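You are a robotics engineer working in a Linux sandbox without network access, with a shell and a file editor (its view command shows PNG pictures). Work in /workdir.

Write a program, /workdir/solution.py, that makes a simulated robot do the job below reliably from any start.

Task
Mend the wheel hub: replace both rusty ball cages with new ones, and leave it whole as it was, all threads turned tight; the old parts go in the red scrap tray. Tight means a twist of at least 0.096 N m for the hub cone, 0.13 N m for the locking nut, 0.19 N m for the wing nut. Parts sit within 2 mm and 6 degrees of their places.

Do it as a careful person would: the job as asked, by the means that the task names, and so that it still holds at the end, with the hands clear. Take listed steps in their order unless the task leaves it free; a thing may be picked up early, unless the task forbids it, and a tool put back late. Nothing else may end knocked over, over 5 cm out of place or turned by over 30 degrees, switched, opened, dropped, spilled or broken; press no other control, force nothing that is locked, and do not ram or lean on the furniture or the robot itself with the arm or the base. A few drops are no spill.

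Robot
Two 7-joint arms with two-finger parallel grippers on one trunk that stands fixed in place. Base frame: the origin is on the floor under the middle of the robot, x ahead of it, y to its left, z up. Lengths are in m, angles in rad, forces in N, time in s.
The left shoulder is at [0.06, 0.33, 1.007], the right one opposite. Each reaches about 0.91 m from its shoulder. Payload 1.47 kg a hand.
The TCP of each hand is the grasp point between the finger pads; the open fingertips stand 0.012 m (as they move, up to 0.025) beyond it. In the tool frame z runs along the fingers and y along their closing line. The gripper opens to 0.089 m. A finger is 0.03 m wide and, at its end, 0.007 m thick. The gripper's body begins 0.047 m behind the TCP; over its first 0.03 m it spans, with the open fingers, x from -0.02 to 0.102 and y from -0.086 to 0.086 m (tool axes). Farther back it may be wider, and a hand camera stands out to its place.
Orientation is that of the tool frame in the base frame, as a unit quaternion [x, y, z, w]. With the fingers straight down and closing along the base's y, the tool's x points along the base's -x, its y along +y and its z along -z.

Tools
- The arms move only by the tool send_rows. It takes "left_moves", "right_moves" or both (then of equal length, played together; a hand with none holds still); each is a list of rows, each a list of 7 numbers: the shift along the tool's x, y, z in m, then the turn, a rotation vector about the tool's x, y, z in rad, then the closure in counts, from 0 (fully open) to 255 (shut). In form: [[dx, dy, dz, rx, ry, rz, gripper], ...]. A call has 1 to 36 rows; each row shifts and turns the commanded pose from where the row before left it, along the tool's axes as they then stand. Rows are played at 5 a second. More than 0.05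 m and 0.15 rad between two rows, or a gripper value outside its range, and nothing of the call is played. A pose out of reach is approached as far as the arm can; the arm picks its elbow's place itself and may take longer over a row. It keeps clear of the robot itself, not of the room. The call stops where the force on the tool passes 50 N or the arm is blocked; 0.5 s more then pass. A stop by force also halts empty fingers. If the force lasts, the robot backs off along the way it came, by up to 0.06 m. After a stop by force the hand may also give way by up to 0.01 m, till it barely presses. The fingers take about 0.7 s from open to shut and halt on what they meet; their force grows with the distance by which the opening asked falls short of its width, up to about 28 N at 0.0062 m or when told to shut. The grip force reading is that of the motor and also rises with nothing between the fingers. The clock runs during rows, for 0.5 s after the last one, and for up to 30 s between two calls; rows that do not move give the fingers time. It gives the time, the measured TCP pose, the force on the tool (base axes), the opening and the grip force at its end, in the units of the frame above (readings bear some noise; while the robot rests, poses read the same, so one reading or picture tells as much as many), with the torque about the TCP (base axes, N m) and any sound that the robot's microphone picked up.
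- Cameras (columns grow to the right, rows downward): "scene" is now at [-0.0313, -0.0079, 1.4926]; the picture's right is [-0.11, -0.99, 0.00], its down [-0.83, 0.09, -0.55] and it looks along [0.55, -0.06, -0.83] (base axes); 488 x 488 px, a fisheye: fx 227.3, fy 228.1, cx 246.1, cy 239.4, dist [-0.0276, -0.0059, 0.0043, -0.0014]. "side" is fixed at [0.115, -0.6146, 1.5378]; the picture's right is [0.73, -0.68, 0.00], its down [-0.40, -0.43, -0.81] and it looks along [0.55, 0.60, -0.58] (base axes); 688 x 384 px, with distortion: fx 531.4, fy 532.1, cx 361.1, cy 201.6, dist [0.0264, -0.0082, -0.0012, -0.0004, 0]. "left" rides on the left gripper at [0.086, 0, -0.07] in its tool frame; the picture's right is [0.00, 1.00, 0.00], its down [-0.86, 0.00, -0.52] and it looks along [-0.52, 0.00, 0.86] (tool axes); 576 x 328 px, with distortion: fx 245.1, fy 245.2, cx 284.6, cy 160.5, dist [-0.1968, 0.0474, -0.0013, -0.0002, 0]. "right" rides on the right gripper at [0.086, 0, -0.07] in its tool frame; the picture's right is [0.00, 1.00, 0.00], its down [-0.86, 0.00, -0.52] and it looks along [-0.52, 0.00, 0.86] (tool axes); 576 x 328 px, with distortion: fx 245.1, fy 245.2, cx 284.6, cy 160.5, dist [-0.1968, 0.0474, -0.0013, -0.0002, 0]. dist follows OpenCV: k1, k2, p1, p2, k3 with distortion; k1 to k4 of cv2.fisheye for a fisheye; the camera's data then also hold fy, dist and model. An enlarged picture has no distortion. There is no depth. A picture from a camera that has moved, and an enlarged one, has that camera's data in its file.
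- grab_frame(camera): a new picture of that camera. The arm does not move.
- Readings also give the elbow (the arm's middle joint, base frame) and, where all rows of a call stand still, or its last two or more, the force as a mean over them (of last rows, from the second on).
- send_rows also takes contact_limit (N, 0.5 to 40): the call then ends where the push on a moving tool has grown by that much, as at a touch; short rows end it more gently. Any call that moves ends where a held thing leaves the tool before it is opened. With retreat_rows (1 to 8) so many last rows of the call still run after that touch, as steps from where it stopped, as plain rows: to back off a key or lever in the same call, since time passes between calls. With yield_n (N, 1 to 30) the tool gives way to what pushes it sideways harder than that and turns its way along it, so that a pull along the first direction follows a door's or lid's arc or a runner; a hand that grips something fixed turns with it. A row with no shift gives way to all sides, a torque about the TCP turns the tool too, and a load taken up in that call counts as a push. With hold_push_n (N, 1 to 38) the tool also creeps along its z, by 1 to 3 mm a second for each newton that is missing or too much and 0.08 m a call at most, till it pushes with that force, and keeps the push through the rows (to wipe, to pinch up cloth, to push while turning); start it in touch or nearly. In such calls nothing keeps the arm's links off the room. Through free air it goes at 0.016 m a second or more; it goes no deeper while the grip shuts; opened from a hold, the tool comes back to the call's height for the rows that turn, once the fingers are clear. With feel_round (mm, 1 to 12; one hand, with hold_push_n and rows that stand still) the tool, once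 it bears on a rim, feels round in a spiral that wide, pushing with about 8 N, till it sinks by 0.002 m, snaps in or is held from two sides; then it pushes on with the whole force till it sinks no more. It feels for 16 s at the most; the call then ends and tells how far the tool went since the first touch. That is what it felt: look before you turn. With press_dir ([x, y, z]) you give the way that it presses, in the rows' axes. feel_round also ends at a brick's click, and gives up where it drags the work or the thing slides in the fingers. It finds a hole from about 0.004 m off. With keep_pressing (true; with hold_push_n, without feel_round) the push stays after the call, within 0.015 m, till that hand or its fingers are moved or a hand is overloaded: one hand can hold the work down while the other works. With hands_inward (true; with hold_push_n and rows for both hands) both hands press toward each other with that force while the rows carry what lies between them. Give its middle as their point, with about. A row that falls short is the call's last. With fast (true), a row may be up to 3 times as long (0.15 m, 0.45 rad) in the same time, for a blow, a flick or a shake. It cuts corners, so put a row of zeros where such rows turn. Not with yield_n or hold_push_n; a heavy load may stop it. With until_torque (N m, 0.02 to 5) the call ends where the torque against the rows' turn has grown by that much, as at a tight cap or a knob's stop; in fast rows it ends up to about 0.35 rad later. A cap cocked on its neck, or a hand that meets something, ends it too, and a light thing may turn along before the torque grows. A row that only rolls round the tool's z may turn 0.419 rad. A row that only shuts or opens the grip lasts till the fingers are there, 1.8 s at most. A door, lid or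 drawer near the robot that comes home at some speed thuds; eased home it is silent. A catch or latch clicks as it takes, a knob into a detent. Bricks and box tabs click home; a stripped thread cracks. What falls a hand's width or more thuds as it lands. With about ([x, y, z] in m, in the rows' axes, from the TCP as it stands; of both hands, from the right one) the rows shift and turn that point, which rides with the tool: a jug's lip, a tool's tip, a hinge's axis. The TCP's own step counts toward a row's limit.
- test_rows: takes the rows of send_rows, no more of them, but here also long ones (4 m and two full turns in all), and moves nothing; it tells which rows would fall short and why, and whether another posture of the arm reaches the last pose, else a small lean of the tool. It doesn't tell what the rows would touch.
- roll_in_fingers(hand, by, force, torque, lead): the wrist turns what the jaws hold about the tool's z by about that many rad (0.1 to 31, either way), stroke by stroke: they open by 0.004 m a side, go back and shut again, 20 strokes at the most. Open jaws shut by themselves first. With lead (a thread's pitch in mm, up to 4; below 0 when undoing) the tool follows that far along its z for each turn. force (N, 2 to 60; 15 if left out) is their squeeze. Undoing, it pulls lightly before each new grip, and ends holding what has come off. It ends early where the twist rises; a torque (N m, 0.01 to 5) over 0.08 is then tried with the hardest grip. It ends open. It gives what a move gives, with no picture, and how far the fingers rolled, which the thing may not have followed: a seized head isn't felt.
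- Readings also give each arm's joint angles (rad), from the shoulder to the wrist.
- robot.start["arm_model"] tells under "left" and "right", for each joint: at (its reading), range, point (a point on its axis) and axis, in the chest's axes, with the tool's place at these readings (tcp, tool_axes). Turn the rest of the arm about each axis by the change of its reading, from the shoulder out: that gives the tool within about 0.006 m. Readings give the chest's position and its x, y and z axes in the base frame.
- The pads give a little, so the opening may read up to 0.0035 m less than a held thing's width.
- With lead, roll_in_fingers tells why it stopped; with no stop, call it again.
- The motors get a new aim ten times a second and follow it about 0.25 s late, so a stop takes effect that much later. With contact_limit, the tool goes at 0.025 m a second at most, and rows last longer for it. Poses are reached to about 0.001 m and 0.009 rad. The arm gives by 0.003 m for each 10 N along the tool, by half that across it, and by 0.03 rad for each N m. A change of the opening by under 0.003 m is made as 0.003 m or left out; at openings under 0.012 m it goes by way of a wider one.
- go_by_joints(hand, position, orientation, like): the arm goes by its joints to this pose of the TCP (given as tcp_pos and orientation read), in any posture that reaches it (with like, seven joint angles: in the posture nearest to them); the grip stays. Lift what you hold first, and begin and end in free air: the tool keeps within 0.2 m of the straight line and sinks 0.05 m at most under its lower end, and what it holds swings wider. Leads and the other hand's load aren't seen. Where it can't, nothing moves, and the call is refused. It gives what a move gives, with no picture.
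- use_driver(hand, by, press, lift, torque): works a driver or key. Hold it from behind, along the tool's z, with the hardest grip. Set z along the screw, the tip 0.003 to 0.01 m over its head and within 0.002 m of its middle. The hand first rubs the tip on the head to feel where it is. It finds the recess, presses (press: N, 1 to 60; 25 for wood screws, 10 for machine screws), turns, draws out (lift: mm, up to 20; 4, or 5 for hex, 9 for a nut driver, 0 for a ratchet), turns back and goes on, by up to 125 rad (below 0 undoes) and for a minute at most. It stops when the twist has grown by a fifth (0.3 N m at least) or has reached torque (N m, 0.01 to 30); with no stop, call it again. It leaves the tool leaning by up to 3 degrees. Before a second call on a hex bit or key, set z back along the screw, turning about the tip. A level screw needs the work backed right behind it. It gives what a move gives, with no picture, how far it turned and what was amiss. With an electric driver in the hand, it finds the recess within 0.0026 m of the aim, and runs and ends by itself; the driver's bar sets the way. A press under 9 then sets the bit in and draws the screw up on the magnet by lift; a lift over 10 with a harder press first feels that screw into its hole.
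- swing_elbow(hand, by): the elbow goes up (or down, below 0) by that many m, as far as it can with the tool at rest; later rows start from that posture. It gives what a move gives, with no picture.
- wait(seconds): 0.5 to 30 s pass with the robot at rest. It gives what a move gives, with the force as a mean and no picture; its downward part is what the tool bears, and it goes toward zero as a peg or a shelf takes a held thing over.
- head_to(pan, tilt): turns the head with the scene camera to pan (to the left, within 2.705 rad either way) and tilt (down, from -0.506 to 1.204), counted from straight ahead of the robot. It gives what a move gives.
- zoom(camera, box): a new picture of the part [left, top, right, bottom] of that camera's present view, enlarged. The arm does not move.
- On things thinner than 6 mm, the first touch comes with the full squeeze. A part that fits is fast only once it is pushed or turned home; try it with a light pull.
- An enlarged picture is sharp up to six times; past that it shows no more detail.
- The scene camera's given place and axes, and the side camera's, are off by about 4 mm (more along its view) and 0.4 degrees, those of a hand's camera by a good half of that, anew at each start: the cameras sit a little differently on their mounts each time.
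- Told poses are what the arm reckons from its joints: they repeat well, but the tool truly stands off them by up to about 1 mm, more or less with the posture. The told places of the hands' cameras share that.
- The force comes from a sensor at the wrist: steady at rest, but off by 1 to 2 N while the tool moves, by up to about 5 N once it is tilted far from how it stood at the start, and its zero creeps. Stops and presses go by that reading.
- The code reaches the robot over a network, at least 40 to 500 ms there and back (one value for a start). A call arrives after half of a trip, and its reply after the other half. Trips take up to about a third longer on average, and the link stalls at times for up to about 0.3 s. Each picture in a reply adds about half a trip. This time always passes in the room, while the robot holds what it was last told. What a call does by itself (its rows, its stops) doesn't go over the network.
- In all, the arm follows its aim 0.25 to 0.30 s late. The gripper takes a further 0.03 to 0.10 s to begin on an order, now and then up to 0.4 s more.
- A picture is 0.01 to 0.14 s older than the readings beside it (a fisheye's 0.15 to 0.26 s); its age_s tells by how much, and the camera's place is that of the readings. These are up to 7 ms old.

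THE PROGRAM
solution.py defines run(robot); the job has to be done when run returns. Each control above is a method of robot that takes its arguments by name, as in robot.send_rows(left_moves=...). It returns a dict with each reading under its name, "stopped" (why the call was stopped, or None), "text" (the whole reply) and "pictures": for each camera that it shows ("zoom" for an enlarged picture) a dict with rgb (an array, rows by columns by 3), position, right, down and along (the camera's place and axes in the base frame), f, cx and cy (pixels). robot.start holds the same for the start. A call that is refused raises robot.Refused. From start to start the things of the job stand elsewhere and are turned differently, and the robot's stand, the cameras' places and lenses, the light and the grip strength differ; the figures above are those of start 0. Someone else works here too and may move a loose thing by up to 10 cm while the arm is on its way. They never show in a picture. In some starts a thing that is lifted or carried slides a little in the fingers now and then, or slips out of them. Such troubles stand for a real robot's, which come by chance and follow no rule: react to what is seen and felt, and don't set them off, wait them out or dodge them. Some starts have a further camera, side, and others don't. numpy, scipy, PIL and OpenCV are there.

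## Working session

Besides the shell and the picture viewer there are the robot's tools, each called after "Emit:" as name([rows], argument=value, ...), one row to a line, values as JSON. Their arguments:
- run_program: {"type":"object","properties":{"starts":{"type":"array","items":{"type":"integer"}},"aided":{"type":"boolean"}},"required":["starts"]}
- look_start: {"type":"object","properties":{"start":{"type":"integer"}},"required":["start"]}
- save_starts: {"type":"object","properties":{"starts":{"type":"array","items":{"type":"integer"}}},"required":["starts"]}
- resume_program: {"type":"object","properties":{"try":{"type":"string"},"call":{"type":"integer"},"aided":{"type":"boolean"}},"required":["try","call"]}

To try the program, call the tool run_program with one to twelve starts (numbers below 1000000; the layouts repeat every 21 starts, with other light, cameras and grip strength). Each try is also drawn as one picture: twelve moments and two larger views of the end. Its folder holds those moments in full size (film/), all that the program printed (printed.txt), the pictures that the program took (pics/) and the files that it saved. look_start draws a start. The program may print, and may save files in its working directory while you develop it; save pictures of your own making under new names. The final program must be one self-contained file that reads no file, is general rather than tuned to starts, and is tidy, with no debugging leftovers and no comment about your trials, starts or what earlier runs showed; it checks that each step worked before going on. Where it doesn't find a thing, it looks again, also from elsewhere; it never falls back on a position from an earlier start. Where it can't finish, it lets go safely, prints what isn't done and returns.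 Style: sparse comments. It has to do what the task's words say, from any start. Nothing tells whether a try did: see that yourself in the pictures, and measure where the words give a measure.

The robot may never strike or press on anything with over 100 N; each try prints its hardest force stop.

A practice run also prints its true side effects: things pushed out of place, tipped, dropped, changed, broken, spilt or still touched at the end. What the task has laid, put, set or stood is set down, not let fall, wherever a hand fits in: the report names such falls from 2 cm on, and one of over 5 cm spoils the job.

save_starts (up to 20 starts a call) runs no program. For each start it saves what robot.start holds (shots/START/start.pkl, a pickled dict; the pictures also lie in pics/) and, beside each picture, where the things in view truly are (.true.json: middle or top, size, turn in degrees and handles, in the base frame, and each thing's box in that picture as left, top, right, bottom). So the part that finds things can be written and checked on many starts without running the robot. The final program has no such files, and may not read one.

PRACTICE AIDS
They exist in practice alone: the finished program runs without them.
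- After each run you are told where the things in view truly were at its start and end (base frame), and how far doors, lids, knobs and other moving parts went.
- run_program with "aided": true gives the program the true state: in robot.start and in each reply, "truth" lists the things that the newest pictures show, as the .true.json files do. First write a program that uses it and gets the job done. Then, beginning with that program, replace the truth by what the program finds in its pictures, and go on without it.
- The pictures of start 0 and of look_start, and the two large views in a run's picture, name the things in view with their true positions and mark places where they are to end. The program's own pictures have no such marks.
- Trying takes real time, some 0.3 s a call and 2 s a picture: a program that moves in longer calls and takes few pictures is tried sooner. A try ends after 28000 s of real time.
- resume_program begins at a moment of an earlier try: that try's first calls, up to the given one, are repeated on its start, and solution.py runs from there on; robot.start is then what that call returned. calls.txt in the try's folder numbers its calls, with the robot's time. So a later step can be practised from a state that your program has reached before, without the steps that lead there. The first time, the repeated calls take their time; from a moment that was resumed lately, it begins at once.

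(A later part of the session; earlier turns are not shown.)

Emit:
run_program(starts=[1,2,3,4,5,6,7,8,9,10], aided=true)

```text
start 1: the program ran to its end; ended at 508 s after 280 calls; force stops 0; side effects: none; picture: runs/020_start1/film.png
truly, at the start (base frame, m): new ball cage middle [0.545, 0.1, 0.774], turned -90.0 degrees; hub shell middle [0.65, 0.25, 0.85], turned -90.0 degrees; new ball cage middle [0.545, 0.04, 0.774], turned -90.0 degrees; dust shield middle [0.65, 0.25, 0.898], turned -90.0 degrees; locking nut middle [0.65, 0.25, 0.909], turned -90.0 degrees; wing nut middle [0.65, 0.25, 0.925], turned -90.0 degrees; red scrap tray top [0.642, 0.066, 0.763], turned 98.0 degrees; red scrap tray middle [0.642, 0.066, 0.771], turned 98.0 degrees
truly, at the end (base frame, m): new ball cage middle [0.65, 0.25, 0.886], turned -90.0 degrees; hub shell middle [0.65, 0.25, 0.85], turned -90.0 degrees; new ball cage middle [0.65, 0.25, 0.814], turned -72.0 degrees; dust shield middle [0.537, 0.192, 0.765], turned -90.0 degrees; hub cone middle [0.678, 0.497, 0.766], turned 35.0 degrees; locking nut middle [0.534, 0.25, 0.763], turned -144.0 degrees; wing nut middle [0.536, 0.311, 0.77], turned 170.0 degrees; rusty ball cage middle [0.636, 0.091, 0.766], turned -109.0 degrees; rusty ball cage middle [0.639, 0.049, 0.766], turned -103.0 degrees; red scrap tray top [0.642, 0.066, 0.763], turned 98.0 degrees; axle jig middle [0.65, 0.25, 0.848], turned -90.0 degrees; hub board middle [0.61, 0.25, 0.767], turned -90.0 degrees; spare pedal middle [0.53, -0.456, 0.761], turned -4.0 degrees; spare pedal platform middle [0.526, -0.511, 0.761], turned to 0.0 degrees (shut 0.0, open 360.0); box spanner middle [0.878, 0.202, 0.767], turned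 -72.0 degrees
truly, parts that move: spare pedal platform turns from 0 (shut) to 360 (open) degrees: 0 at the start, 0 to 0 on the way, 0 at the end; pliers handle turns from -6 (shut) to 32 (open) degrees: -0 at the start, -0 to -0 on the way, -0 at the end; fourth length of chain turns from -100 (shut) to 100 (open) degrees: 0 at the start, 0 to 0 on the way, 0 at the end; third length of chain turns from -100 (shut) to 100 (open) degrees: -0 at the start, -0 to -0 on the way, -0 at the end; second length of chain turns from -100 (shut) to 100 (open) degrees: -0 at the start, -0 to -0 on the way, -0 at the end; fifth length of chain turns from -100 (shut) to 100 (open) degrees: -0 at the start, -0 to -0 on the way, -0 at the end; derailleur cage turns from 0 (shut) to 70 (open) degrees: -0 at the start, -0 to -0 on the way, -0 at the end
 128 ** SLIDE wing nut [-3.2 -0.3 -2.1] tilt 1 w 18.4 tcp [0.65  0.248 0.975]
 133 ** SLIDE wing nut [1.5 1.6 0.3] tilt 1 w 18.4 tcp [0.536 0.311 0.799]
 490 upper new      [ -0.6  -1.6 219.4] w40.0 F [0.3, -0.1, -0.3] Tz -0.01  | new ba [  0   0 126] y-90 t0; new ba [ 0  0 54] y-72 t0
 495 ** MOVED hub cone [0.615 0.451 0.766] -> [0.678 0.497 0.766] 35.0 0 tcp [0.614 0.451 0.793]
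 502 ** LOST hub cone [0.615 0.45  0.814] 0.0 None []
 502 lost           [-35.2 200.   53.7] w0.0 F [0.6, -0.4, 0.2] Tz -0.01  | hub co [ 28 247   6] y35 t0
 505 lost           [-35.1 199.8  53.4] w0.0 F [0.5, -0.3, 0.1] Tz -0.01  | hub co [ 28 247   6] y35 t0
 507 lost           [-35.6 200.  249.9] w88.8 F [0.7, -0.3, 0.1] Tz -0.01  | hub co [ 28 247   6] y35 t0

start 2: the program ran to its end; ended at 1013 s after 475 calls; force stops 0; side effects: none; picture: runs/020_start2/film.png
truly, at the start (base frame, m): new ball cage middle [0.545, -0.1, 0.774], turned -90.0 degrees; hub shell middle [0.65, 0.05, 0.85], turned -90.0 degrees; new ball cage middle [0.545, -0.16, 0.774], turned -90.0 degrees; dust shield middle [0.65, 0.05, 0.898], turned -90.0 degrees; locking nut middle [0.65, 0.05, 0.909], turned -90.0 degrees; wing nut middle [0.65, 0.05, 0.925], turned -90.0 degrees; red scrap tray top [0.665, -0.18, 0.763], turned -90.0 degrees
truly, at the end (base frame, m): new ball cage middle [0.679, 0.066, 0.784], turned -103.0 degrees; hub shell middle [0.714, 0.113, 0.784], turned -41.0 degrees; new ball cage middle [0.678, 0.064, 0.778], turned -92.0 degrees; dust shield middle [0.679, 0.064, 0.796], turned -106.0 degrees; hub cone middle [0.679, 0.066, 0.791], turned -104.0 degrees; locking nut middle [0.691, 0.077, 0.806], turned 139.0 degrees; wing nut middle [0.688, 0.002, 0.785], turned 77.0 degrees; rusty ball cage middle [0.656, -0.158, 0.766], turned -104.0 degrees; rusty ball cage middle [0.659, -0.198, 0.766], turned -107.0 degrees; red scrap tray top [0.665, -0.18, 0.763], turned -90.0 degrees; hub board middle [0.61, 0.05, 0.767], turned -90.0 degrees; axle jig middle [0.636, 0.02, 0.848], turned -73.0 degrees; red scrap tray middle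 [0.665, -0.18, 0.771], turned -90.0 degrees
truly, parts that move: pliers handle turns from -6 (shut) to 32 (open) degrees: -0 at the start, -0 to -0 on the way, -0 at the end; fourth length of chain turns from -100 (shut) to 100 (open) degrees: 0 at the start, 0 to 0 on the way, 0 at the end; fifth length of chain turns from -100 (shut) to 100 (open) degrees: -0 at the start, -0 to -0 on the way, -0 at the end; third length of chain turns from -100 (shut) to 100 (open) degrees: -0 at the start, -0 to -0 on the way, -0 at the end; sixth length of chain turns from -100 (shut) to 100 (open) degrees: -0 at the start, -0 to -0 on the way, -0 at the end; second length of chain turns from -100 (shut) to 100 (open) degrees: -0 at the start, -0 to -0 on the way, -0 at the end; derailleur cage turns from 0 (shut) to 70 (open) degrees: -0 at the start, -0 to -0 on the way, -0 at the end; ninth length of chain turns from -100 (shut) to 100 (open) degrees: -0 at the start, -0 to -0 on the way, -0 at the end
 134 ** SLIDE wing nut [ 1.2  1.6 -0.3] tilt 0 w 18.3 tcp [0.535 0.109 0.786]
 403 ** MOVED axle jig [0.65  0.05  0.848] -> [0.631 0.01  0.848] -65.0 0 tcp [ 0.656 -0.157  0.872]
 497 upper new      [  0.3  -0.8 220. ] w40.0 F [-0.4, -0.2, 0.1] Tz 0.01  | new ba [ 0  1 25] y-91 t0; new ba [ 1  0 19] y-79 t0
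 648  tight 10.00   [ -1.2  -1.6 168.1] w0.0 F [-0.6, 0.0, -0.6] Tz 0.0  | hub co [ 0  4 32] y-90 t0
 712 ** MOVED locking nut [0.65  0.05  0.911] -> [0.648 0.057 0.806] 153.0 0 tcp [0.649 0.048 0.934]
 819  tight 10.00   [ -0.8  -1.9 178.4] w0.0 F [-0.4, 0.0, -0.2] Tz 0.01  | lockin [-2  7 47] y153 t0
 856 ** MOVED hub shell [0.696 0.108 0.785] -> [0.714 0.113 0.784] -41.0 90 tcp [0.65  0.048 0.943]
 856 ** MOVED dust shield [0.649 0.05  0.796] -> [0.679 0.064 0.796] -106.0 0 tcp [0.65  0.048 0.943]
 856 ** MOVED locking nut [0.648 0.057 0.806] -> [0.691 0.077 0.806] 139.0 11 tcp [0.65  0.048 0.943]
 856 ** MOVED wing nut [0.65  0.05  0.927] -> [0.688 0.002 0.785] 77.0 90 tcp [0.65  0.048 0.943]
 856 ** MOVED axle jig [0.631 0.01  0.848] -> [0.636 0.02  0.848] -73.0 0 tcp [0.65  0.048 0.943]
1008  tight 10.00   [ -0.1  -1.9 198.4] w0.0 F [-0.5, 0.0, -0.2] Tz 0.02  | wing n [ 38 -48  26] y77 t90
1013 ** MOVED hub cone [0.65  0.052 0.791] -> [0.679 0.066 0.791] -104.0 0 tcp [0.449 0.049 1.011]

start 3: the program ran to its end; ended at 980 s after 453 calls; force stops 0; side effects: none; picture: runs/020_start3/film.png
truly, at the start (base frame, m): new ball cage middle [0.545, 0.05, 0.774], turned -90.0 degrees; hub shell middle [0.65, 0.2, 0.85], turned -90.0 degrees; new ball cage middle [0.545, -0.01, 0.774], turned -90.0 degrees; dust shield middle [0.65, 0.2, 0.898], turned -90.0 degrees; locking nut middle [0.65, 0.2, 0.909], turned -90.0 degrees; wing nut middle [0.65, 0.2, 0.925], turned -90.0 degrees; red scrap tray top [0.646, 0.003, 0.763], turned -65.0 degrees
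truly, at the end (base frame, m): new ball cage middle [0.65, 0.2, 0.886], turned -90.0 degrees; hub shell middle [0.65, 0.199, 0.85], turned -91.0 degrees; new ball cage middle [0.65, 0.2, 0.814], turned -73.0 degrees; dust shield middle [0.65, 0.2, 0.898], turned -96.0 degrees; locking nut middle [0.65, 0.2, 0.909], turned 147.0 degrees; wing nut middle [0.65, 0.2, 0.925], turned 57.0 degrees; rusty ball cage middle [0.638, 0.023, 0.766], turned -107.0 degrees; rusty ball cage middle [0.642, -0.016, 0.766], turned -107.0 degrees; red scrap tray top [0.646, 0.003, 0.763], turned -65.0 degrees; hub board middle [0.61, 0.2, 0.767], turned -90.0 degrees; axle jig middle [0.65, 0.2, 0.848], turned -90.0 degrees; red scrap tray middle [0.646, 0.003, 0.771], turned -65.0 degrees; spare pedal middle [0.53, -0.505, 0.761], turned -4.0 degrees; spare pedal platform middle [0.526, -0.561, 0.761], turned to 0.0 degrees (shut 0.0, open 360.0)
truly, parts that move: spare pedal platform turns from 0 (shut) to 360 (open) degrees: 0 at the start, 0 to 0 on the way, 0 at the end; pliers handle turns from -6 (shut) to 32 (open) degrees: -0 at the start, -0 to -0 on the way, -0 at the end; fourth length of chain turns from -100 (shut) to 100 (open) degrees: 0 at the start, 0 to 0 on the way, 0 at the end; fifth length of chain turns from -100 (shut) to 100 (open) degrees: -0 at the start, -0 to -0 on the way, -0 at the end; third length of chain turns from -100 (shut) to 100 (open) degrees: -0 at the start, -0 to -0 on the way, -0 at the end; second length of chain turns from -100 (shut) to 100 (open) degrees: -0 at the start, -0 to -0 on the way, -0 at the end; derailleur cage turns from 0 (shut) to 70 (open) degrees: -0 at the start, -0 to -0 on the way, -0 at the end
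 563 upper new      [ -1.    0.8 219.7] w39.9 F [0.6, 0.4, -0.5] Tz -0.01  | new ba [  0   0 127] y-90 t0; new ba [ 0  0 55] y-73 t0
 645  tight 3.02    [ -0.4   0.5 160.8] w17.6 F [0.2, -0.3, 0.4] Tz 0.39  | hub co [  0   0 135] y-75 t0
 806  tight 6.07    [ -0.6  -0.2 174.6] w17.2 F [0.2, 0.2, 0.1] Tz 0.35  | lockin [  0   0 150] y147 t0
 970  tight 6.13    [ -0.8   0.  182.3] w19.1 F [-1.9, 2.0, -0.1] Tz 0.62  | wing n [  0   0 166] y57 t0

start 4: the program ran to its end; ended at 865 s after 443 calls; force stops 0; side effects: none; picture: runs/020_start4/film.png
truly, at the start (base frame, m): new ball cage middle [0.545, 0.0, 0.774], turned -90.0 degrees; hub shell middle [0.65, 0.15, 0.85], turned -90.0 degrees; new ball cage middle [0.545, -0.06, 0.774], turned -90.0 degrees; dust shield middle [0.65, 0.15, 0.898], turned -90.0 degrees; locking nut middle [0.65, 0.15, 0.909], turned -90.0 degrees; wing nut middle [0.65, 0.15, 0.925], turned -90.0 degrees; rusty ball cage middle [0.65, 0.15, 0.886], turned -90.0 degrees; red scrap tray top [0.643, -0.076, 0.763], turned 77.0 degrees; red scrap tray middle [0.643, -0.076, 0.771], turned 77.0 degrees
truly, at the end (base frame, m): new ball cage middle [0.65, 0.15, 0.886], turned -91.0 degrees; hub shell middle [0.65, 0.15, 0.85], turned -90.0 degrees; new ball cage middle [0.65, 0.15, 0.814], turned -75.0 degrees; dust shield middle [0.65, 0.15, 0.898], turned -96.0 degrees; locking nut middle [0.65, 0.15, 0.909], turned 142.0 degrees; wing nut middle [0.65, 0.15, 0.925], turned 54.0 degrees; rusty ball cage middle [0.637, -0.056, 0.766], turned -106.0 degrees; rusty ball cage middle [0.641, -0.094, 0.766], turned -110.0 degrees; red scrap tray top [0.643, -0.076, 0.763], turned 77.0 degrees; hub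 board middle [0.61, 0.15, 0.767], turned -90.0 degrees; axle jig middle [0.65, 0.15, 0.848], turned -90.0 degrees; red scrap tray middle [0.643, -0.076, 0.771], turned 77.0 degrees; spare pedal middle [0.53, -0.556, 0.761], turned -4.0 degrees; spare pedal platform middle [0.526, -0.611, 0.761], turned to 0.0 degrees (shut 0.0, open 360.0)
truly, parts that move: spare pedal platform turns from 0 (shut) to 360 (open) degrees: 0 at the start, 0 to 0 on the way, 0 at the end; pliers handle turns from -6 (shut) to 32 (open) degrees: -0 at the start, -0 to -0 on the way, -0 at the end; fourth length of chain turns from -100 (shut) to 100 (open) degrees: 0 at the start, 0 to 0 on the way, 0 at the end; fifth length of chain turns from -100 (shut) to 100 (open) degrees: -0 at the start, -0 to -0 on the way, -0 at the end; third length of chain turns from -100 (shut) to 100 (open) degrees: -0 at the start, -0 to -0 on the way, -0 at the end; second length of chain turns from -100 (shut) to 100 (open) degrees: -0 at the start, -0 to -0 on the way, -0 at the end; derailleur cage turns from 0 (shut) to 70 (open) degrees: -0 at the start, -0 to -0 on the way, -0 at the end
 131 ** SLIDE wing nut [ 1.8 -0.9 -0.5] tilt 0 w 18.2 tcp [0.65  0.151 0.972]
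 502 upper new      [  0.5   1.1 220. ] w40.0 F [-0.4, 0.2, -0.2] Tz -0.03  | new ba [  0   0 128] y-90 t0; new ba [ 0  0 56] y-75 t0
 567  tight 3.01    [ -0.4   0.8 160.5] w17.3 F [-0.6, -0.7, 0.1] Tz 0.29  | hub co [  0   0 136] y-79 t0
 704  tight 6.07    [ -0.2   1.  172.8] w17.3 F [-0.5, -0.8, -0.4] Tz 0.31  | lockin [  0   0 151] y142 t0
 854  tight 6.13    [ -0.2   0.8 180.2] w18.9 F [-0.9, -0.7, -0.8] Tz 0.53  | wing n [  0   0 167] y54 t0

start 5: the program ran to its end; ended at 802 s after 478 calls; force stops 0; side effects: none; picture: runs/020_start5/film.png
truly, at the start (base frame, m): new ball cage middle [0.495, -0.05, 0.774], turned -90.0 degrees; hub shell middle [0.6, 0.1, 0.85], turned -90.0 degrees; new ball cage middle [0.495, -0.11, 0.774], turned -90.0 degrees; dust shield middle [0.6, 0.1, 0.898], turned -90.0 degrees; wing nut middle [0.6, 0.1, 0.925], turned -90.0 degrees; red scrap tray top [0.615, -0.13, 0.763], turned -90.0 degrees; red scrap tray middle [0.615, -0.13, 0.771], turned -90.0 degrees
truly, at the end (base frame, m): new ball cage middle [0.6, 0.1, 0.886], turned -88.0 degrees; hub shell middle [0.601, 0.1, 0.85], turned -90.0 degrees; new ball cage middle [0.601, 0.1, 0.814], turned -78.0 degrees; dust shield middle [0.6, 0.1, 0.898], turned -157.0 degrees; locking nut middle [0.6, 0.1, 0.909], turned 127.0 degrees; wing nut middle [0.6, 0.1, 0.93], turned 13.0 degrees; rusty ball cage middle [0.608, -0.109, 0.766], turned -101.0 degrees; rusty ball cage middle [0.611, -0.149, 0.766], turned -114.0 degrees; red scrap tray top [0.615, -0.13, 0.763], turned -90.0 degrees; hub board middle [0.56, 0.1, 0.767], turned -90.0 degrees; axle jig middle [0.6, 0.1, 0.848], turned -90.0 degrees; red scrap tray middle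 [0.615, -0.13, 0.771], turned -90.0 degrees; spare pedal middle [0.479, -0.606, 0.761], turned -4.0 degrees; spare pedal platform middle [0.476, -0.661, 0.761], turned to 0.0 degrees (shut 0.0, open 360.0)
truly, parts that move: spare pedal platform turns from 0 (shut) to 360 (open) degrees: 0 at the start, 0 to 0 on the way, 0 at the end; pliers handle turns from -6 (shut) to 32 (open) degrees: -0 at the start, -0 to -0 on the way, -0 at the end; fourth length of chain turns from -100 (shut) to 100 (open) degrees: 0 at the start, 0 to 0 on the way, 0 at the end; fifth length of chain turns from -100 (shut) to 100 (open) degrees: -0 at the start, -0 to -0 on the way, -0 at the end; third length of chain turns from -100 (shut) to 100 (open) degrees: -0 at the start, -0 to -0 on the way, -0 at the end; second length of chain turns from -100 (shut) to 100 (open) degrees: -0 at the start, -0 to -0 on the way, -0 at the end; derailleur cage turns from 0 (shut) to 70 (open) degrees: -0 at the start, -0 to -0 on the way, -0 at the end; ninth length of chain turns from -100 (shut) to 100 (open) degrees: -0 at the start, -0 to -0 on the way, -0 at the end
 454 upper new      [ -0.3   0.8 220. ] w40.0 F [-0.1, 0.1, -0.2] Tz 0.01  | new ba [  0   0 127] y-90 t0; new ba [ 0  0 55] y-78 t0
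 457 ** MOVED hub cone [0.565 0.299 0.766] -> [0.585 0.292 0.766] -67.0 0 tcp [0.566 0.3   0.838]
 458 ** MOVED hub cone [0.585 0.292 0.766] -> [0.617 0.28  0.766] -67.0 0 tcp [0.617 0.282 0.837]
 470 ** SLIDE hub cone [-0.4  0.1  2.4] tilt 1 w 16.8 tcp [0.6   0.1   0.984]
 592  tight 2.52    [  0.1   0.7 168.9] w9.2 F [0.7, 0.2, 0.0] Tz -0.02 e is now the measured one | hub co [  0   0 137] y-83 t0
 729  tight 6.06    [ -0.1   0.5 173.1] w17.2 F [0.0, -0.4, -0.2] Tz 0.3  | lockin [  0   0 150] y137 t0
 747 ** SLIDE wing nut [-1.1  1.2 -1. ] tilt 0 w 18.8 tcp [0.6  0.1  0.97]
 751 BLOCKED -1.7   [  0.    0.1 202.4] w18.8 F [-0.2, -0.4, -0.3] Tz 0.01 far along as the tool got | wing n [  0   0 188] y48 t0
 795  tight 1.11    [  0.2   0.6 171.5] w18.8 F [0.1, -0.2, 0.0] Tz 0.39  | wing n [  0   0 171] y13 t0

start 6: the program ran to its end; ended at 392 s after 215 calls; force stops 0; side effects: none; picture: runs/020_start6/film.png
truly, at the start (base frame, m): new ball cage middle [0.595, 0.0, 0.774], turned -90.0 degrees; hub shell middle [0.7, 0.15, 0.85], turned -90.0 degrees; new ball cage middle [0.595, -0.06, 0.774], turned -90.0 degrees; dust shield middle [0.7, 0.15, 0.898], turned -90.0 degrees; locking nut middle [0.7, 0.15, 0.909], turned -90.0 degrees; wing nut middle [0.7, 0.15, 0.925], turned -90.0 degrees; red scrap tray top [0.715, -0.08, 0.763], turned -90.0 degrees; hub board middle [0.66, 0.15, 0.767], turned -90.0 degrees
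truly, at the end (base frame, m): new ball cage middle [0.595, 0.0, 0.774], turned -90.0 degrees; hub shell middle [0.672, 0.434, 0.795], turned -74.0 degrees; new ball cage middle [0.595, -0.06, 0.774], turned -90.0 degrees; dust shield middle [0.585, 0.091, 0.765], turned -90.0 degrees; hub cone middle [0.665, 0.35, 0.766], turned -7.0 degrees; locking nut middle [0.585, 0.15, 0.763], turned -144.0 degrees; wing nut middle [0.585, 0.21, 0.77], turned 164.0 degrees; rusty ball cage middle [0.694, -0.036, 0.766], turned -95.0 degrees; rusty ball cage middle [0.711, -0.097, 0.766], turned -108.0 degrees; red scrap tray top [0.715, -0.08, 0.763], turned -90.0 degrees; red scrap tray middle [0.715, -0.08, 0.771], turned -90.0 degrees; axle jig middle [0.689, 0.122, 0.848], turned -76.0 degrees; hub board middle [0.66, 0.15, 0.767], turned -90.0 degrees; leaflet middle [0.891, -0.235, 0.883], turned -90.0 degrees; pliers handle middle [0.924, 0.01, 0.755], turned to -0.0 degrees (shut -6.0, open 32.0); pliers middle [0.916, 0.006, 0.755], turned -90.0 degrees
truly, parts that move: pliers handle turns from -6 (shut) to 32 (open) degrees: -0 at the start, -0 to -0 on the way, -0 at the end; fourth length of chain turns from -100 (shut) to 100 (open) degrees: 0 at the start, 0 to 0 on the way, 0 at the end; fifth length of chain turns from -100 (shut) to 100 (open) degrees: -0 at the start, -0 to -0 on the way, -0 at the end; third length of chain turns from -100 (shut) to 100 (open) degrees: -0 at the start, -0 to -0 on the way, -0 at the end; sixth length of chain turns from -100 (shut) to 100 (open) degrees: -0 at the start, -0 to -0 on the way, -0 at the end; second length of chain turns from -100 (shut) to 100 (open) degrees: -0 at the start, -0 to -0 on the way, -0 at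 the end; derailleur cage turns from 0 (shut) to 70 (open) degrees: -0 at the start, -0 to -0 on the way, -0 at the end
 376 ** MOVED axle jig [0.7   0.15  0.848] -> [0.689 0.122 0.848] -76.0 0 tcp [ 0.705 -0.038  0.965]
SETTLE FAR [-0.0992169  -0.01593645 -0.13714422]
 388 lost           [ -14.6 -192.   169.2] w40.2 F [0.3, 0.4, 0.0] Tz -0.04  | 
 390 lost           [ -14.7 -192.2  169.6] w40.2 F [0.3, 0.4, -0.3] Tz -0.03  | 
 392 lost           [  -2.1 -194.6  214.2] w88.9 F [0.2, 0.4, -0.3] Tz -0.04  |

start 7: the program ran to its end; ended at 573 s after 324 calls; force stops 1, the hardest at 80 N; side effects: none; picture: runs/020_start7/film.png
truly, at the start (base frame, m): new ball cage middle [0.545, 0.0, 0.774], turned -90.0 degrees; hub shell middle [0.65, 0.15, 0.85], turned -90.0 degrees; new ball cage middle [0.545, -0.06, 0.774], turned -90.0 degrees; dust shield middle [0.65, 0.15, 0.898], turned -90.0 degrees; locking nut middle [0.65, 0.15, 0.909], turned -90.0 degrees; wing nut middle [0.65, 0.15, 0.925], turned -90.0 degrees; red scrap tray top [0.665, -0.08, 0.763], turned -90.0 degrees
truly, at the end (base frame, m): new ball cage middle [0.664, 0.14, 0.778], turned -90.0 degrees; hub shell middle [0.592, 0.185, 0.792], turned -141.0 degrees; new ball cage middle [0.687, 0.146, 0.762], turned -92.0 degrees; dust shield middle [0.535, 0.091, 0.765], turned -90.0 degrees; hub cone middle [0.664, 0.14, 0.785], turned -18.0 degrees; locking nut middle [0.535, 0.15, 0.763], turned -144.0 degrees; wing nut middle [0.535, 0.211, 0.77], turned 177.0 degrees; rusty ball cage middle [0.657, -0.058, 0.766], turned -105.0 degrees; rusty ball cage middle [0.662, -0.098, 0.766], turned -109.0 degrees; red scrap tray top [0.665, -0.08, 0.763],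 turned -90.0 degrees; axle jig middle [0.624, 0.108, 0.848], turned -53.0 degrees; hub board middle [0.61, 0.15, 0.767], turned -90.0 degrees; red scrap tray middle [0.665, -0.08, 0.771], turned -90.0 degrees; box spanner middle [0.878, 0.102, 0.767], turned -72.0 degrees; spare pedal middle [0.53, -0.556, 0.761], turned -4.0 degrees; pliers handle middle [0.874, 0.01, 0.755], turned to -0.0 degrees (shut -6.0, open 32.0)
truly, parts that move: spare pedal platform turns from 0 (shut) to 360 (open) degrees: 0 at the start, 0 to 0 on the way, 0 at the end; pliers handle turns from -6 (shut) to 32 (open) degrees: -0 at the start, -0 to -0 on the way, -0 at the end; fourth length of chain turns from -100 (shut) to 100 (open) degrees: 0 at the start, 0 to 0 on the way, 0 at the end; fifth length of chain turns from -100 (shut) to 100 (open) degrees: -0 at the start, -0 to -0 on the way, -0 at the end; third length of chain turns from -100 (shut) to 100 (open) degrees: -0 at the start, -0 to -0 on the way, -0 at the end; second length of chain turns from -100 (shut) to 100 (open) degrees: -0 at the start, -0 to -0 on the way, -0 at the end; derailleur cage turns from 0 (shut) to 70 (open) degrees: -0 at the start, -0 to -0 on the way, -0 at the end; sixth length of chain turns from -100 (shut) to 100 (open) degrees: -0 at the start, -0 to -0 on the way, -0 at the end
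 349 ** MOVED axle jig [0.65  0.15  0.848] -> [0.624 0.108 0.848] -53.0 0 tcp [ 0.655 -0.058  0.871]
 429 upper new      [  0.2  -0.8 220.9] w40.0 F [0.7, -0.1, 0.3] Tz 0.02  | new ba [ 0  0 19] y-91 t0; new ba [37 -4  3] y-92 t0
 463 ** MOVED hub cone [0.649 0.15  0.895] -> [0.664 0.14  0.785] -18.0 0 tcp [0.65  0.149 0.922]
 563  tight 10.00   [ -0.1  -0.9 155.9] w0.0 F [0.6, -0.6, 0.5] Tz 0.01  | hub co [ 14 -10  26] y-18 t0
SETTLE FAR [ 0.0018  0.     -0.0133]
 568 lost           [-116.6  -59.5   38.9] w48.0 F [0.3, -0.6, 2.3] Tz 0.01 e is now the measured one | 
 571 lost           [-116.5  -60.    38.8] w51.2 F [0.3, -0.5, 0.4] Tz 0.02  | 
 573 lost           [-116.7  -58.8  249.2] w88.8 F [0.8, -0.4, -0.2] Tz 0.02  |

start 8: the program ran to its end; ended at 1095 s after 534 calls; force stops 0; side effects: none; picture: runs/020_start8/film.png
truly, at the start (base frame, m): new ball cage middle [0.545, 0.05, 0.774], turned -90.0 degrees; hub shell middle [0.65, 0.2, 0.85], turned -90.0 degrees; new ball cage middle [0.545, -0.01, 0.774], turned -90.0 degrees; dust shield middle [0.65, 0.2, 0.898], turned -90.0 degrees; locking nut middle [0.65, 0.2, 0.909], turned -90.0 degrees; wing nut middle [0.65, 0.2, 0.925], turned -90.0 degrees; red scrap tray top [0.665, -0.03, 0.763], turned -90.0 degrees
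truly, at the end (base frame, m): new ball cage middle [0.65, 0.2, 0.886], turned -91.0 degrees; hub shell middle [0.651, 0.2, 0.85], turned -91.0 degrees; new ball cage middle [0.65, 0.2, 0.814], turned -73.0 degrees; dust shield middle [0.65, 0.2, 0.898], turned -70.0 degrees; locking nut middle [0.65, 0.2, 0.909], turned 153.0 degrees; wing nut middle [0.65, 0.2, 0.925], turned 55.0 degrees; rusty ball cage middle [0.657, -0.009, 0.766], turned -108.0 degrees; rusty ball cage middle [0.661, -0.047, 0.766], turned -112.0 degrees; red scrap tray top [0.665, -0.03, 0.763], turned -90.0 degrees; hub board middle [0.61, 0.2, 0.767], turned -90.0 degrees; axle jig middle [0.65, 0.2, 0.848], turned -90.0 degrees; red scrap tray middle [0.665, -0.03, 0.771], turned -90.0 degrees; spare pedal middle [0.53, -0.505, 0.761], turned -4.0 degrees; spare pedal platform middle [0.526, -0.561, 0.761], turned to 0.0 degrees (shut 0.0, open 360.0)
truly, parts that move: spare pedal platform turns from 0 (shut) to 360 (open) degrees: 0 at the start, 0 to 0 on the way, 0 at the end; pliers handle turns from -6 (shut) to 32 (open) degrees: -0 at the start, -0 to -0 on the way, -0 at the end; fourth length of chain turns from -100 (shut) to 100 (open) degrees: 0 at the start, 0 to 0 on the way, 0 at the end; fifth length of chain turns from -100 (shut) to 100 (open) degrees: -0 at the start, -0 to -0 on the way, -0 at the end; third length of chain turns from -100 (shut) to 100 (open) degrees: -0 at the start, -0 to -0 on the way, -0 at the end; second length of chain turns from -100 (shut) to 100 (open) degrees: -0 at the start, -0 to -0 on the way, -0 at the end; derailleur cage turns from 0 (shut) to 70 (open) degrees: -0 at the start, -0 to -0 on the way, -0 at the end
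 549 upper new      [  0.2  -0.5 221.4] w40.0 F [-0.3, 0.4, -0.2] Tz -0.01  | new ba [  0   0 127] y-90 t0; new ba [ 0  0 55] y-73 t0
 766  tight 6.67    [  0.1  -0.1 168.4] w9.3 F [0.8, 0.5, 1.8] Tz 0.04  | hub co [  0   0 136] y108 t0
 818 BLOCKED -1.1   [  0.    0.1 203.1] w16.8 F [-1.5, -0.1, 0.6] Tz -0.01 far along as the tool got | lockin [  0   0 181] y167 t0
 925  tight 6.05    [ -0.3  -0.7 171.6] w17.1 F [-1.6, 0.7, -0.1] Tz 0.3  | lockin [  0   0 150] y153 t0
1085  tight 6.13    [  0.3   0.1 182.8] w19.1 F [-0.6, -0.2, 0.1] Tz 0.56  | wing n [  0   0 166] y54 t0

start 9: the program ran to its end; ended at 802 s after 439 calls; force stops 0; side effects: none; picture: runs/020_start9/film.png
truly, at the start (base frame, m): new ball cage middle [0.545, -0.05, 0.774], turned -90.0 degrees; hub shell middle [0.65, 0.1, 0.85], turned -90.0 degrees; new ball cage middle [0.545, -0.11, 0.774], turned -90.0 degrees; dust shield middle [0.65, 0.1, 0.898], turned -90.0 degrees; locking nut middle [0.65, 0.1, 0.909], turned -90.0 degrees; wing nut middle [0.65, 0.1, 0.925], turned -90.0 degrees; red scrap tray top [0.665, -0.13, 0.763], turned -90.0 degrees; hub board middle [0.61, 0.1, 0.767], turned -90.0 degrees; axle jig middle [0.65, 0.1, 0.848], turned -90.0 degrees
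truly, at the end (base frame, m): new ball cage middle [0.65, 0.1, 0.886], turned -89.0 degrees; hub shell middle [0.65, 0.1, 0.85], turned -90.0 degrees; new ball cage middle [0.65, 0.1, 0.814], turned -75.0 degrees; dust shield middle [0.651, 0.1, 0.898], turned -88.0 degrees; locking nut middle [0.65, 0.1, 0.909], turned 144.0 degrees; wing nut middle [0.65, 0.1, 0.925], turned 46.0 degrees; rusty ball cage middle [0.66, -0.11, 0.766], turned -103.0 degrees; rusty ball cage middle [0.663, -0.148, 0.766], turned -110.0 degrees; red scrap tray top [0.665, -0.13, 0.763], turned -90.0 degrees; hub board middle [0.61, 0.1, 0.767], turned -90.0 degrees; axle jig middle [0.65, 0.1, 0.848], turned -90.0 degrees; red scrap tray middle [0.665, -0.13, 0.771], turned -90.0 degrees; spare pedal middle [0.529, -0.606, 0.761], turned -4.0 degrees
truly, parts that move: pliers handle turns from -6 (shut) to 32 (open) degrees: -0 at the start, -0 to -0 on the way, -0 at the end; fourth length of chain turns from -100 (shut) to 100 (open) degrees: 0 at the start, 0 to 0 on the way, 0 at the end; fifth length of chain turns from -100 (shut) to 100 (open) degrees: -0 at the start, -0 to -0 on the way, -0 at the end; third length of chain turns from -100 (shut) to 100 (open) degrees: -0 at the start, -0 to -0 on the way, -0 at the end; sixth length of chain turns from -100 (shut) to 100 (open) degrees: -0 at the start, -0 to -0 on the way, -0 at the end; second length of chain turns from -100 (shut) to 100 (open) degrees: -0 at the start, -0 to -0 on the way, -0 at the end; derailleur cage turns from 0 (shut) to 70 (open) degrees: -0 at the start, -0 to -0 on the way, -0 at the end; seventh length of chain turns from -100 (shut) to 100 (open) degrees: 0 at the start, 0 to 0 on the way,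 0 at the end
 468 upper new      [  0.    0.1 219.5] w39.9 F [0.3, 0.2, -0.3] Tz 0.0  | new ba [  0   0 127] y-89 t0; new ba [ 0  0 55] y-75 t0
 530  tight 3.01    [ -0.5   0.1 162.2] w17.1 F [0.0, -0.8, -0.2] Tz 0.31  | hub co [  0   0 135] y-144 t0
 563 ** SLIDE locking nut [ 0.  -0.7 -1.8] tilt 0 w 16.7 tcp [0.65  0.1   0.984]
 658  tight 6.05    [ -0.1   0.5 171.1] w17.1 F [-0.1, -1.0, -0.2] Tz 0.33  | lockin [  0   0 150] y144 t0
 795  tight 6.13    [  0.    0.2 180.3] w18.6 F [-0.1, -1.1, 0.1] Tz 0.47  | wing n [  0   0 166] y46 t0

start 10: the program ran to its end; ended at 655 s after 349 calls; force stops 1, the hardest at 85 N; side effects: none; picture: runs/020_start10/film.png
truly, at the start (base frame, m): new ball cage middle [0.595, -0.05, 0.774], turned -90.0 degrees; hub shell middle [0.7, 0.1, 0.85], turned -90.0 degrees; new ball cage middle [0.595, -0.11, 0.774], turned -90.0 degrees; dust shield middle [0.7, 0.1, 0.898], turned -90.0 degrees; locking nut middle [0.7, 0.1, 0.909], turned -90.0 degrees; wing nut middle [0.7, 0.1, 0.925], turned -90.0 degrees; red scrap tray top [0.715, -0.13, 0.763], turned -90.0 degrees
truly, at the end (base frame, m): new ball cage middle [0.707, 0.106, 0.784], turned -84.0 degrees; hub shell middle [0.766, 0.155, 0.785], turned -44.0 degrees; new ball cage middle [0.7, 0.103, 0.778], turned -85.0 degrees; dust shield middle [0.639, 0.115, 0.781], turned 110.0 degrees; hub cone middle [0.706, 0.104, 0.794], turned -70.0 degrees; locking nut middle [0.585, 0.099, 0.763], turned -144.0 degrees; wing nut middle [0.585, 0.159, 0.77], turned 166.0 degrees; rusty ball cage middle [0.708, -0.108, 0.766], turned -103.0 degrees; rusty ball cage middle [0.712, -0.149, 0.766], turned -110.0 degrees; red scrap tray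 top [0.715, -0.13, 0.763], turned -90.0 degrees; axle jig middle [0.679, 0.059, 0.848], turned -61.0 degrees; hub board middle [0.66, 0.1, 0.767], turned -90.0 degrees; red scrap tray middle [0.715, -0.13, 0.771], turned -90.0 degrees; box spanner middle [0.928, 0.052, 0.767], turned -72.0 degrees; pliers handle middle [0.924, -0.04, 0.755], turned to -0.0 degrees (shut -6.0, open 32.0); pliers middle [0.916, -0.044, 0.755], turned -90.0 degrees
truly, parts that move: pliers handle turns from -6 (shut) to 32 (open) degrees: -0 at the start, -0 to -0 on the way, -0 at the end; fourth length of chain turns from -100 (shut) to 100 (open) degrees: 0 at the start, 0 to 0 on the way, 0 at the end; fifth length of chain turns from -100 (shut) to 100 (open) degrees: -0 at the start, -0 to -0 on the way, -0 at the end; third length of chain turns from -100 (shut) to 100 (open) degrees: -0 at the start, -0 to -0 on the way, -0 at the end; sixth length of chain turns from -100 (shut) to 100 (open) degrees: -0 at the start, -0 to -0 on the way, -0 at the end; second length of chain turns from -100 (shut) to 100 (open) degrees: -0 at the start, -0 to -0 on the way, -0 at the end; derailleur cage turns from 0 (shut) to 70 (open) degrees: -0 at the start, -0 to -0 on the way, -0 at the end; ninth length of chain turns from -100 (shut) to 100 (open) degrees: -0 at the start, -0 to -0 on the way, -0 at the end
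 392 ** MOVED axle jig [0.7   0.1   0.848] -> [0.679 0.059 0.848] -61.0 0 tcp [ 0.706 -0.108  0.87 ]
 476 upper new      [  0.7  -0.1 219.9] w40.1 F [-0.7, -0.7, 0.0] Tz 0.0  | new ba [ 1  3 25] y-90 t0; new ba [ 0  3 19] y-86 t0
 512 ** MOVED hub cone [0.698 0.099 0.895] -> [0.706 0.103 0.794] -70.0 20 tcp [0.699 0.099 0.921]
 616  tight 10.00   [ -0.7  -0.4 147.6] w0.0 F [-0.6, -0.2, -0.3] Tz -0.01  | hub co [ 6  3 35] y-70 t20
SETTLE FAR [ 0.0002  0.0027 -0.0139]
 650 lost           [-116.    -2.7   40.8] w30.7 F [-0.2, 0.7, 1.4] Tz 0.01 e is now the measured one | 
 653 lost           [-116.5   -3.5   40.7] w30.7 F [-0.5, 0.0, 1.0] Tz 0.0  | 
 654 lost           [-115.9   -3.7  248.9] w88.3 F [-0.5, -0.5, -0.8] Tz 0.0  |
```

```bash
cd /workdir && for n in 7; do grep -A4 "grip lower" runs/020_start$n/log.txt | cut -c1-150; done; echo; for n in 5 8; do echo == $n; grep -A14 "upper new" runs/020_start$n/log.txt | tail -14 | cut -c1-170; done; echo == 5 wing; grep -B3 -A5 BLOCKED runs/020_start5/log.txt | cut -c1-420; echo == 1; sed -n 3,12p runs/020_start1/log.txt | cut -c1-150
```

```text
 341 grip lower     [-9.5 -0.3 72.4] w26.0 F [0.9, -0.6, 0.4] Tz 0.09  | rusty  [ 0  0 55] y-90 t0; rusty  [  12 -248    7] y-109 t0
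 346 held           [ -9.8  -0.3 207.1] w26.0 F [0.7, -0.4, 0.6] Tz 0.06  | rusty  [ -1   0 190] y-90 t0; rusty  [  12 -248    7] y-109 t0
 349 ** MOVED axle jig [0.65  0.15  0.848] -> [0.624 0.108 0.848] -53.0 0 tcp [ 0.655 -0.058  0.871]
 349 tray           [   4.8 -208.1  111.6] w26.0 F [0.2, -0.3, 0.1] Tz 0.03  | rusty  [   8 -209   92] y-106 t18; rusty  [  12 -248    7] y-109 t0; re
 352 in tray        [   4.2 -207.7   33.3] w26.0 F [0.6, 0.0, 0.5] Tz 0.01  | rusty  [   8 -208   14] y-106 t18; rusty  [  12 -248    7] y-109 t0

== 5
 457 ** MOVED hub cone [0.565 0.299 0.766] -> [0.585 0.292 0.766] -67.0 0 tcp [0.566 0.3   0.838]
 457 fetch          [-34.3 200.   79.4] w30.8 F [-0.1, 0.0, 0.2] Tz 0.01  | hub co [ 17 180   7] y-67 t0
 458 ** MOVED hub cone [0.585 0.292 0.766] -> [0.617 0.28  0.766] -67.0 0 tcp [0.617 0.282 0.837]
 463 grip           [ 17.4 181.6  34.1] w17.2 F [0.2, 0.2, -0.1] Tz 0.01  | hub co [ 17 180   7] y-67 t0
 470 ** SLIDE hub cone [-0.4  0.1  2.4] tilt 1 w 16.8 tcp [0.6   0.1   0.984]
 477 above 3        [  0.4  -0.1 215.3] w16.8 F [0.0, 0.3, -0.1] Tz 0.01  | hub co [  0   0 185] y-143 t0
 483 seated -0.2    [  0.3   0.2 167.9] w16.8 F [0.3, 0.5, 0.4] Tz 0.02 far along as the tool got | hub co [  0   0 138] y-143 t0
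 496  twist 0.83    [  0.3   0.2 169.4] w9.2 F [0.4, 0.5, 0.5] Tz -0.05 e is now the measured one | hub co [  0   0 137] y-84 t0
 592  twist 2.50    [  0.1   0.7 168.9] w9.2 F [0.7, 0.2, 0.0] Tz -0.02 e is now the measured one | hub co [  0   0 137] y-83 t0
     torques [0.1, 0.07, 0.06, 0.12, 0.08, 0.05, 0.11, 0.13, 0.1, 0.03, 0.1, 0.11, 0.09, 0.03, 0.09, 0.12, 0.09, 0.04, 0.08, 0.1, 0.09, 0.04, 0.12, 0.11, 0.09, 0.05, 0.12
 592  tight 2.52    [  0.1   0.7 168.9] w9.2 F [0.7, 0.2, 0.0] Tz -0.02 e is now the measured one | hub co [  0   0 137] y-83 t0
 594  done          [  0.1   0.7 219.8] w31.2 F [-0.1, 0.0, -0.6] Tz 0.01  | hub co [  0   0 137] y-83 t0
 600 fetch          [-114.5  -61.4   71.7] w48.0 F [-0.1, 0.0, -0.2] Tz 0.01  | dust s [-116  -61    6] y-90 t0
 609 grip           [-115.3  -61.3   26.5] w34.8 F [-0.1, 0.0, -0.1] Tz 0.02  | dust s [-116  -62    7] y-90 t0
== 8
 552 fetch          [-35.9 200.2  78.6] w30.7 F [0.2, 0.7, 0.3] Tz -0.01  | hub co [-37 201   7] y-7 t0
 562 grip           [-36.1 200.8  33. ] w17.1 F [0.0, 0.0, 0.3] Tz -0.01  | hub co [-37 201   7] y-7 t0
 581 above 3        [ -0.1  -0.9 215.4] w17.1 F [-0.2, -0.2, -0.3] Tz -0.01  | hub co [ -1   0 189] y-72 t0
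 588 seated -1.7    [  0.1  -0.7 165.3] w17.1 F [0.1, 0.3, -0.1] Tz -0.01  | hub co [ -1   0 139] y-72 t0
 624  twist 2.50    [ -0.3  -0.8 168.6] w9.3 F [-0.4, -0.3, 0.6] Tz -0.04 e is now the measured one | hub co [  0   0 136] y107 t0
 677  twist 3.33    [ -0.2  -0.2 168.5] w9.3 F [-1.0, 0.5, 0.3] Tz -0.08 e is now the measured one | hub co [  0   0 136] y107 t0
 700  twist 4.17    [  0.1  -0.9 168.3] w9.3 F [-1.0, 0.9, 0.3] Tz -0.08 e is now the measured one | hub co [  0   0 136] y107 t0
 733  twist 5.00    [  0.1  -0.6 168.6] w9.3 F [0.1, -0.3, -0.2] Tz -0.08 e is now the measured one | hub co [  0   0 136] y108 t0
 750  twist 5.83    [ -0.2  -0.2 168.5] w9.3 F [0.1, 0.4, 0.2] Tz 0.02 e is now the measured one | hub co [  0   0 136] y108 t0
     torques [0.08, 0.04, 0.04, 0.1, 0.09, 0.05, 0.03, 0.1, 0.07, 0.05, 0.05, 0.12, 0.07, 0.05, 0.05, 0.1, 0.08, 0.06, 0.05, 0.11, 0.05, 0.06, 0.05, 0.1, 0.06, 0.05, 0.07
 766  tight 6.67    [  0.1  -0.1 168.4] w9.3 F [0.8, 0.5, 1.8] Tz 0.04  | hub co [  0   0 136] y108 t0
 768  done          [  0.   -0.6 219.9] w30.7 F [-0.4, -0.1, -0.3] Tz -0.02  | hub co [  0   0 136] y108 t0
 772 fetch          [-116.2  -60.3   71.9] w48.1 F [-0.2, 0.1, 0.6] Tz -0.01  | dust s [-115  -60    6] y-89 t0
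 779 grip           [-115.6  -60.2   26.4] w34.8 F [-0.5, 0.2, 0.2] Tz -0.01  | dust s [-115  -60    6] y-89 t0
== 5 wing
 740 grip           [-114.4   59.    26.1] w18.8 F [-0.1, 0.0, -0.3] Tz 0.02  | wing n [-115   58   11] y167 t0
 747 ** SLIDE wing nut [-1.1  1.2 -1. ] tilt 0 w 18.8 tcp [0.6  0.1  0.97]
 748 above 0        [  0.5   0.4 207.2] w18.8 F [0.0, 0.0, -0.2] Tz 0.01  | wing n [  1   0 193] y48 t0
 751 BLOCKED -1.7   [  0.    0.1 202.4] w18.8 F [-0.2, -0.4, -0.3] Tz 0.01 far along as the tool got | wing n [  0   0 188] y48 t0
 769 felt           [ -0.1   0.  185.1] w18.4 F [-3.7, -0.3, 8.2] Tz 0.05  | wing n [  0   0 172] y48 t0
     ["left joints allow a turn about the tool's z of: [4.712, -1.745]", 'the left tool went since the first touch: [0.0, 0.0, -0.0014]']
 770 seated -1.0    [ -0.1   0.1 185.1] w18.4 F [-4.6, 0.2, 10.1] Tz -0.02  | wing n [  0   0 172] y49 t0
 790  twist 1.00    [  0.1   0.7 171.5] w18.4 F [0.1, 0.3, 0.9] Tz -0.01 e is now the measured one | wing n [  0   0 171] y30 t0
     torques [0.18, 0.27, 0.32, 0.37, 0.39]
== 1
  36 grip wing      [ -0.1  -0.1 180.1] w18.9 F [-2.2, -0.1, 0.2] Tz 0.0  | wing n [  0   0 165] y-90 t0
  37  break         [ -0.2   0.1 180.1] w18.9 F [-2.6, 0.6, 0.3] Tz -0.1  | wing n [  0   0 165] y-90 t0
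 124  off 6.48      [ -0.3  -1.1 189.2] w18.4 F [0.3, -0.2, -0.4] Tz 0.0  | wing n [  0   0 174] y64 t0
 128 ** SLIDE wing nut [-3.2 -0.3 -2.1] tilt 1 w 18.4 tcp [0.65  0.248 0.975]
hub [-0.14 -1.37] [0.0969536 0.0509902]
 128 held           [  0.3  -1.5 214.8] w18.4 F [0.5, -0.3, -0.2] Tz 0.01  | wing n [  1   0 201] y-113 t1
 133 ** SLIDE wing nut [1.5 1.6 0.3] tilt 1 w 18.4 tcp [0.536 0.311 0.799]
 133 over           [-114.    61.    39.1] w18.4 F [0.3, -0.3, -0.2] Tz 0.01  | wing n [-114   62   26] y169 t1
 136 set -1.3       [-114.2   60.8   25.2] w18.4 F [0.2, -0.2, 0.4] Tz 0.0 far along as the tool got | wing n [-114   61   12] y169 t1
 138 parked         [-114.8   60.1   70.4] w30.7 F [0.3, -0.3, -0.3] Tz 0.0  | wing n [-114   61   10] y170 t0
```

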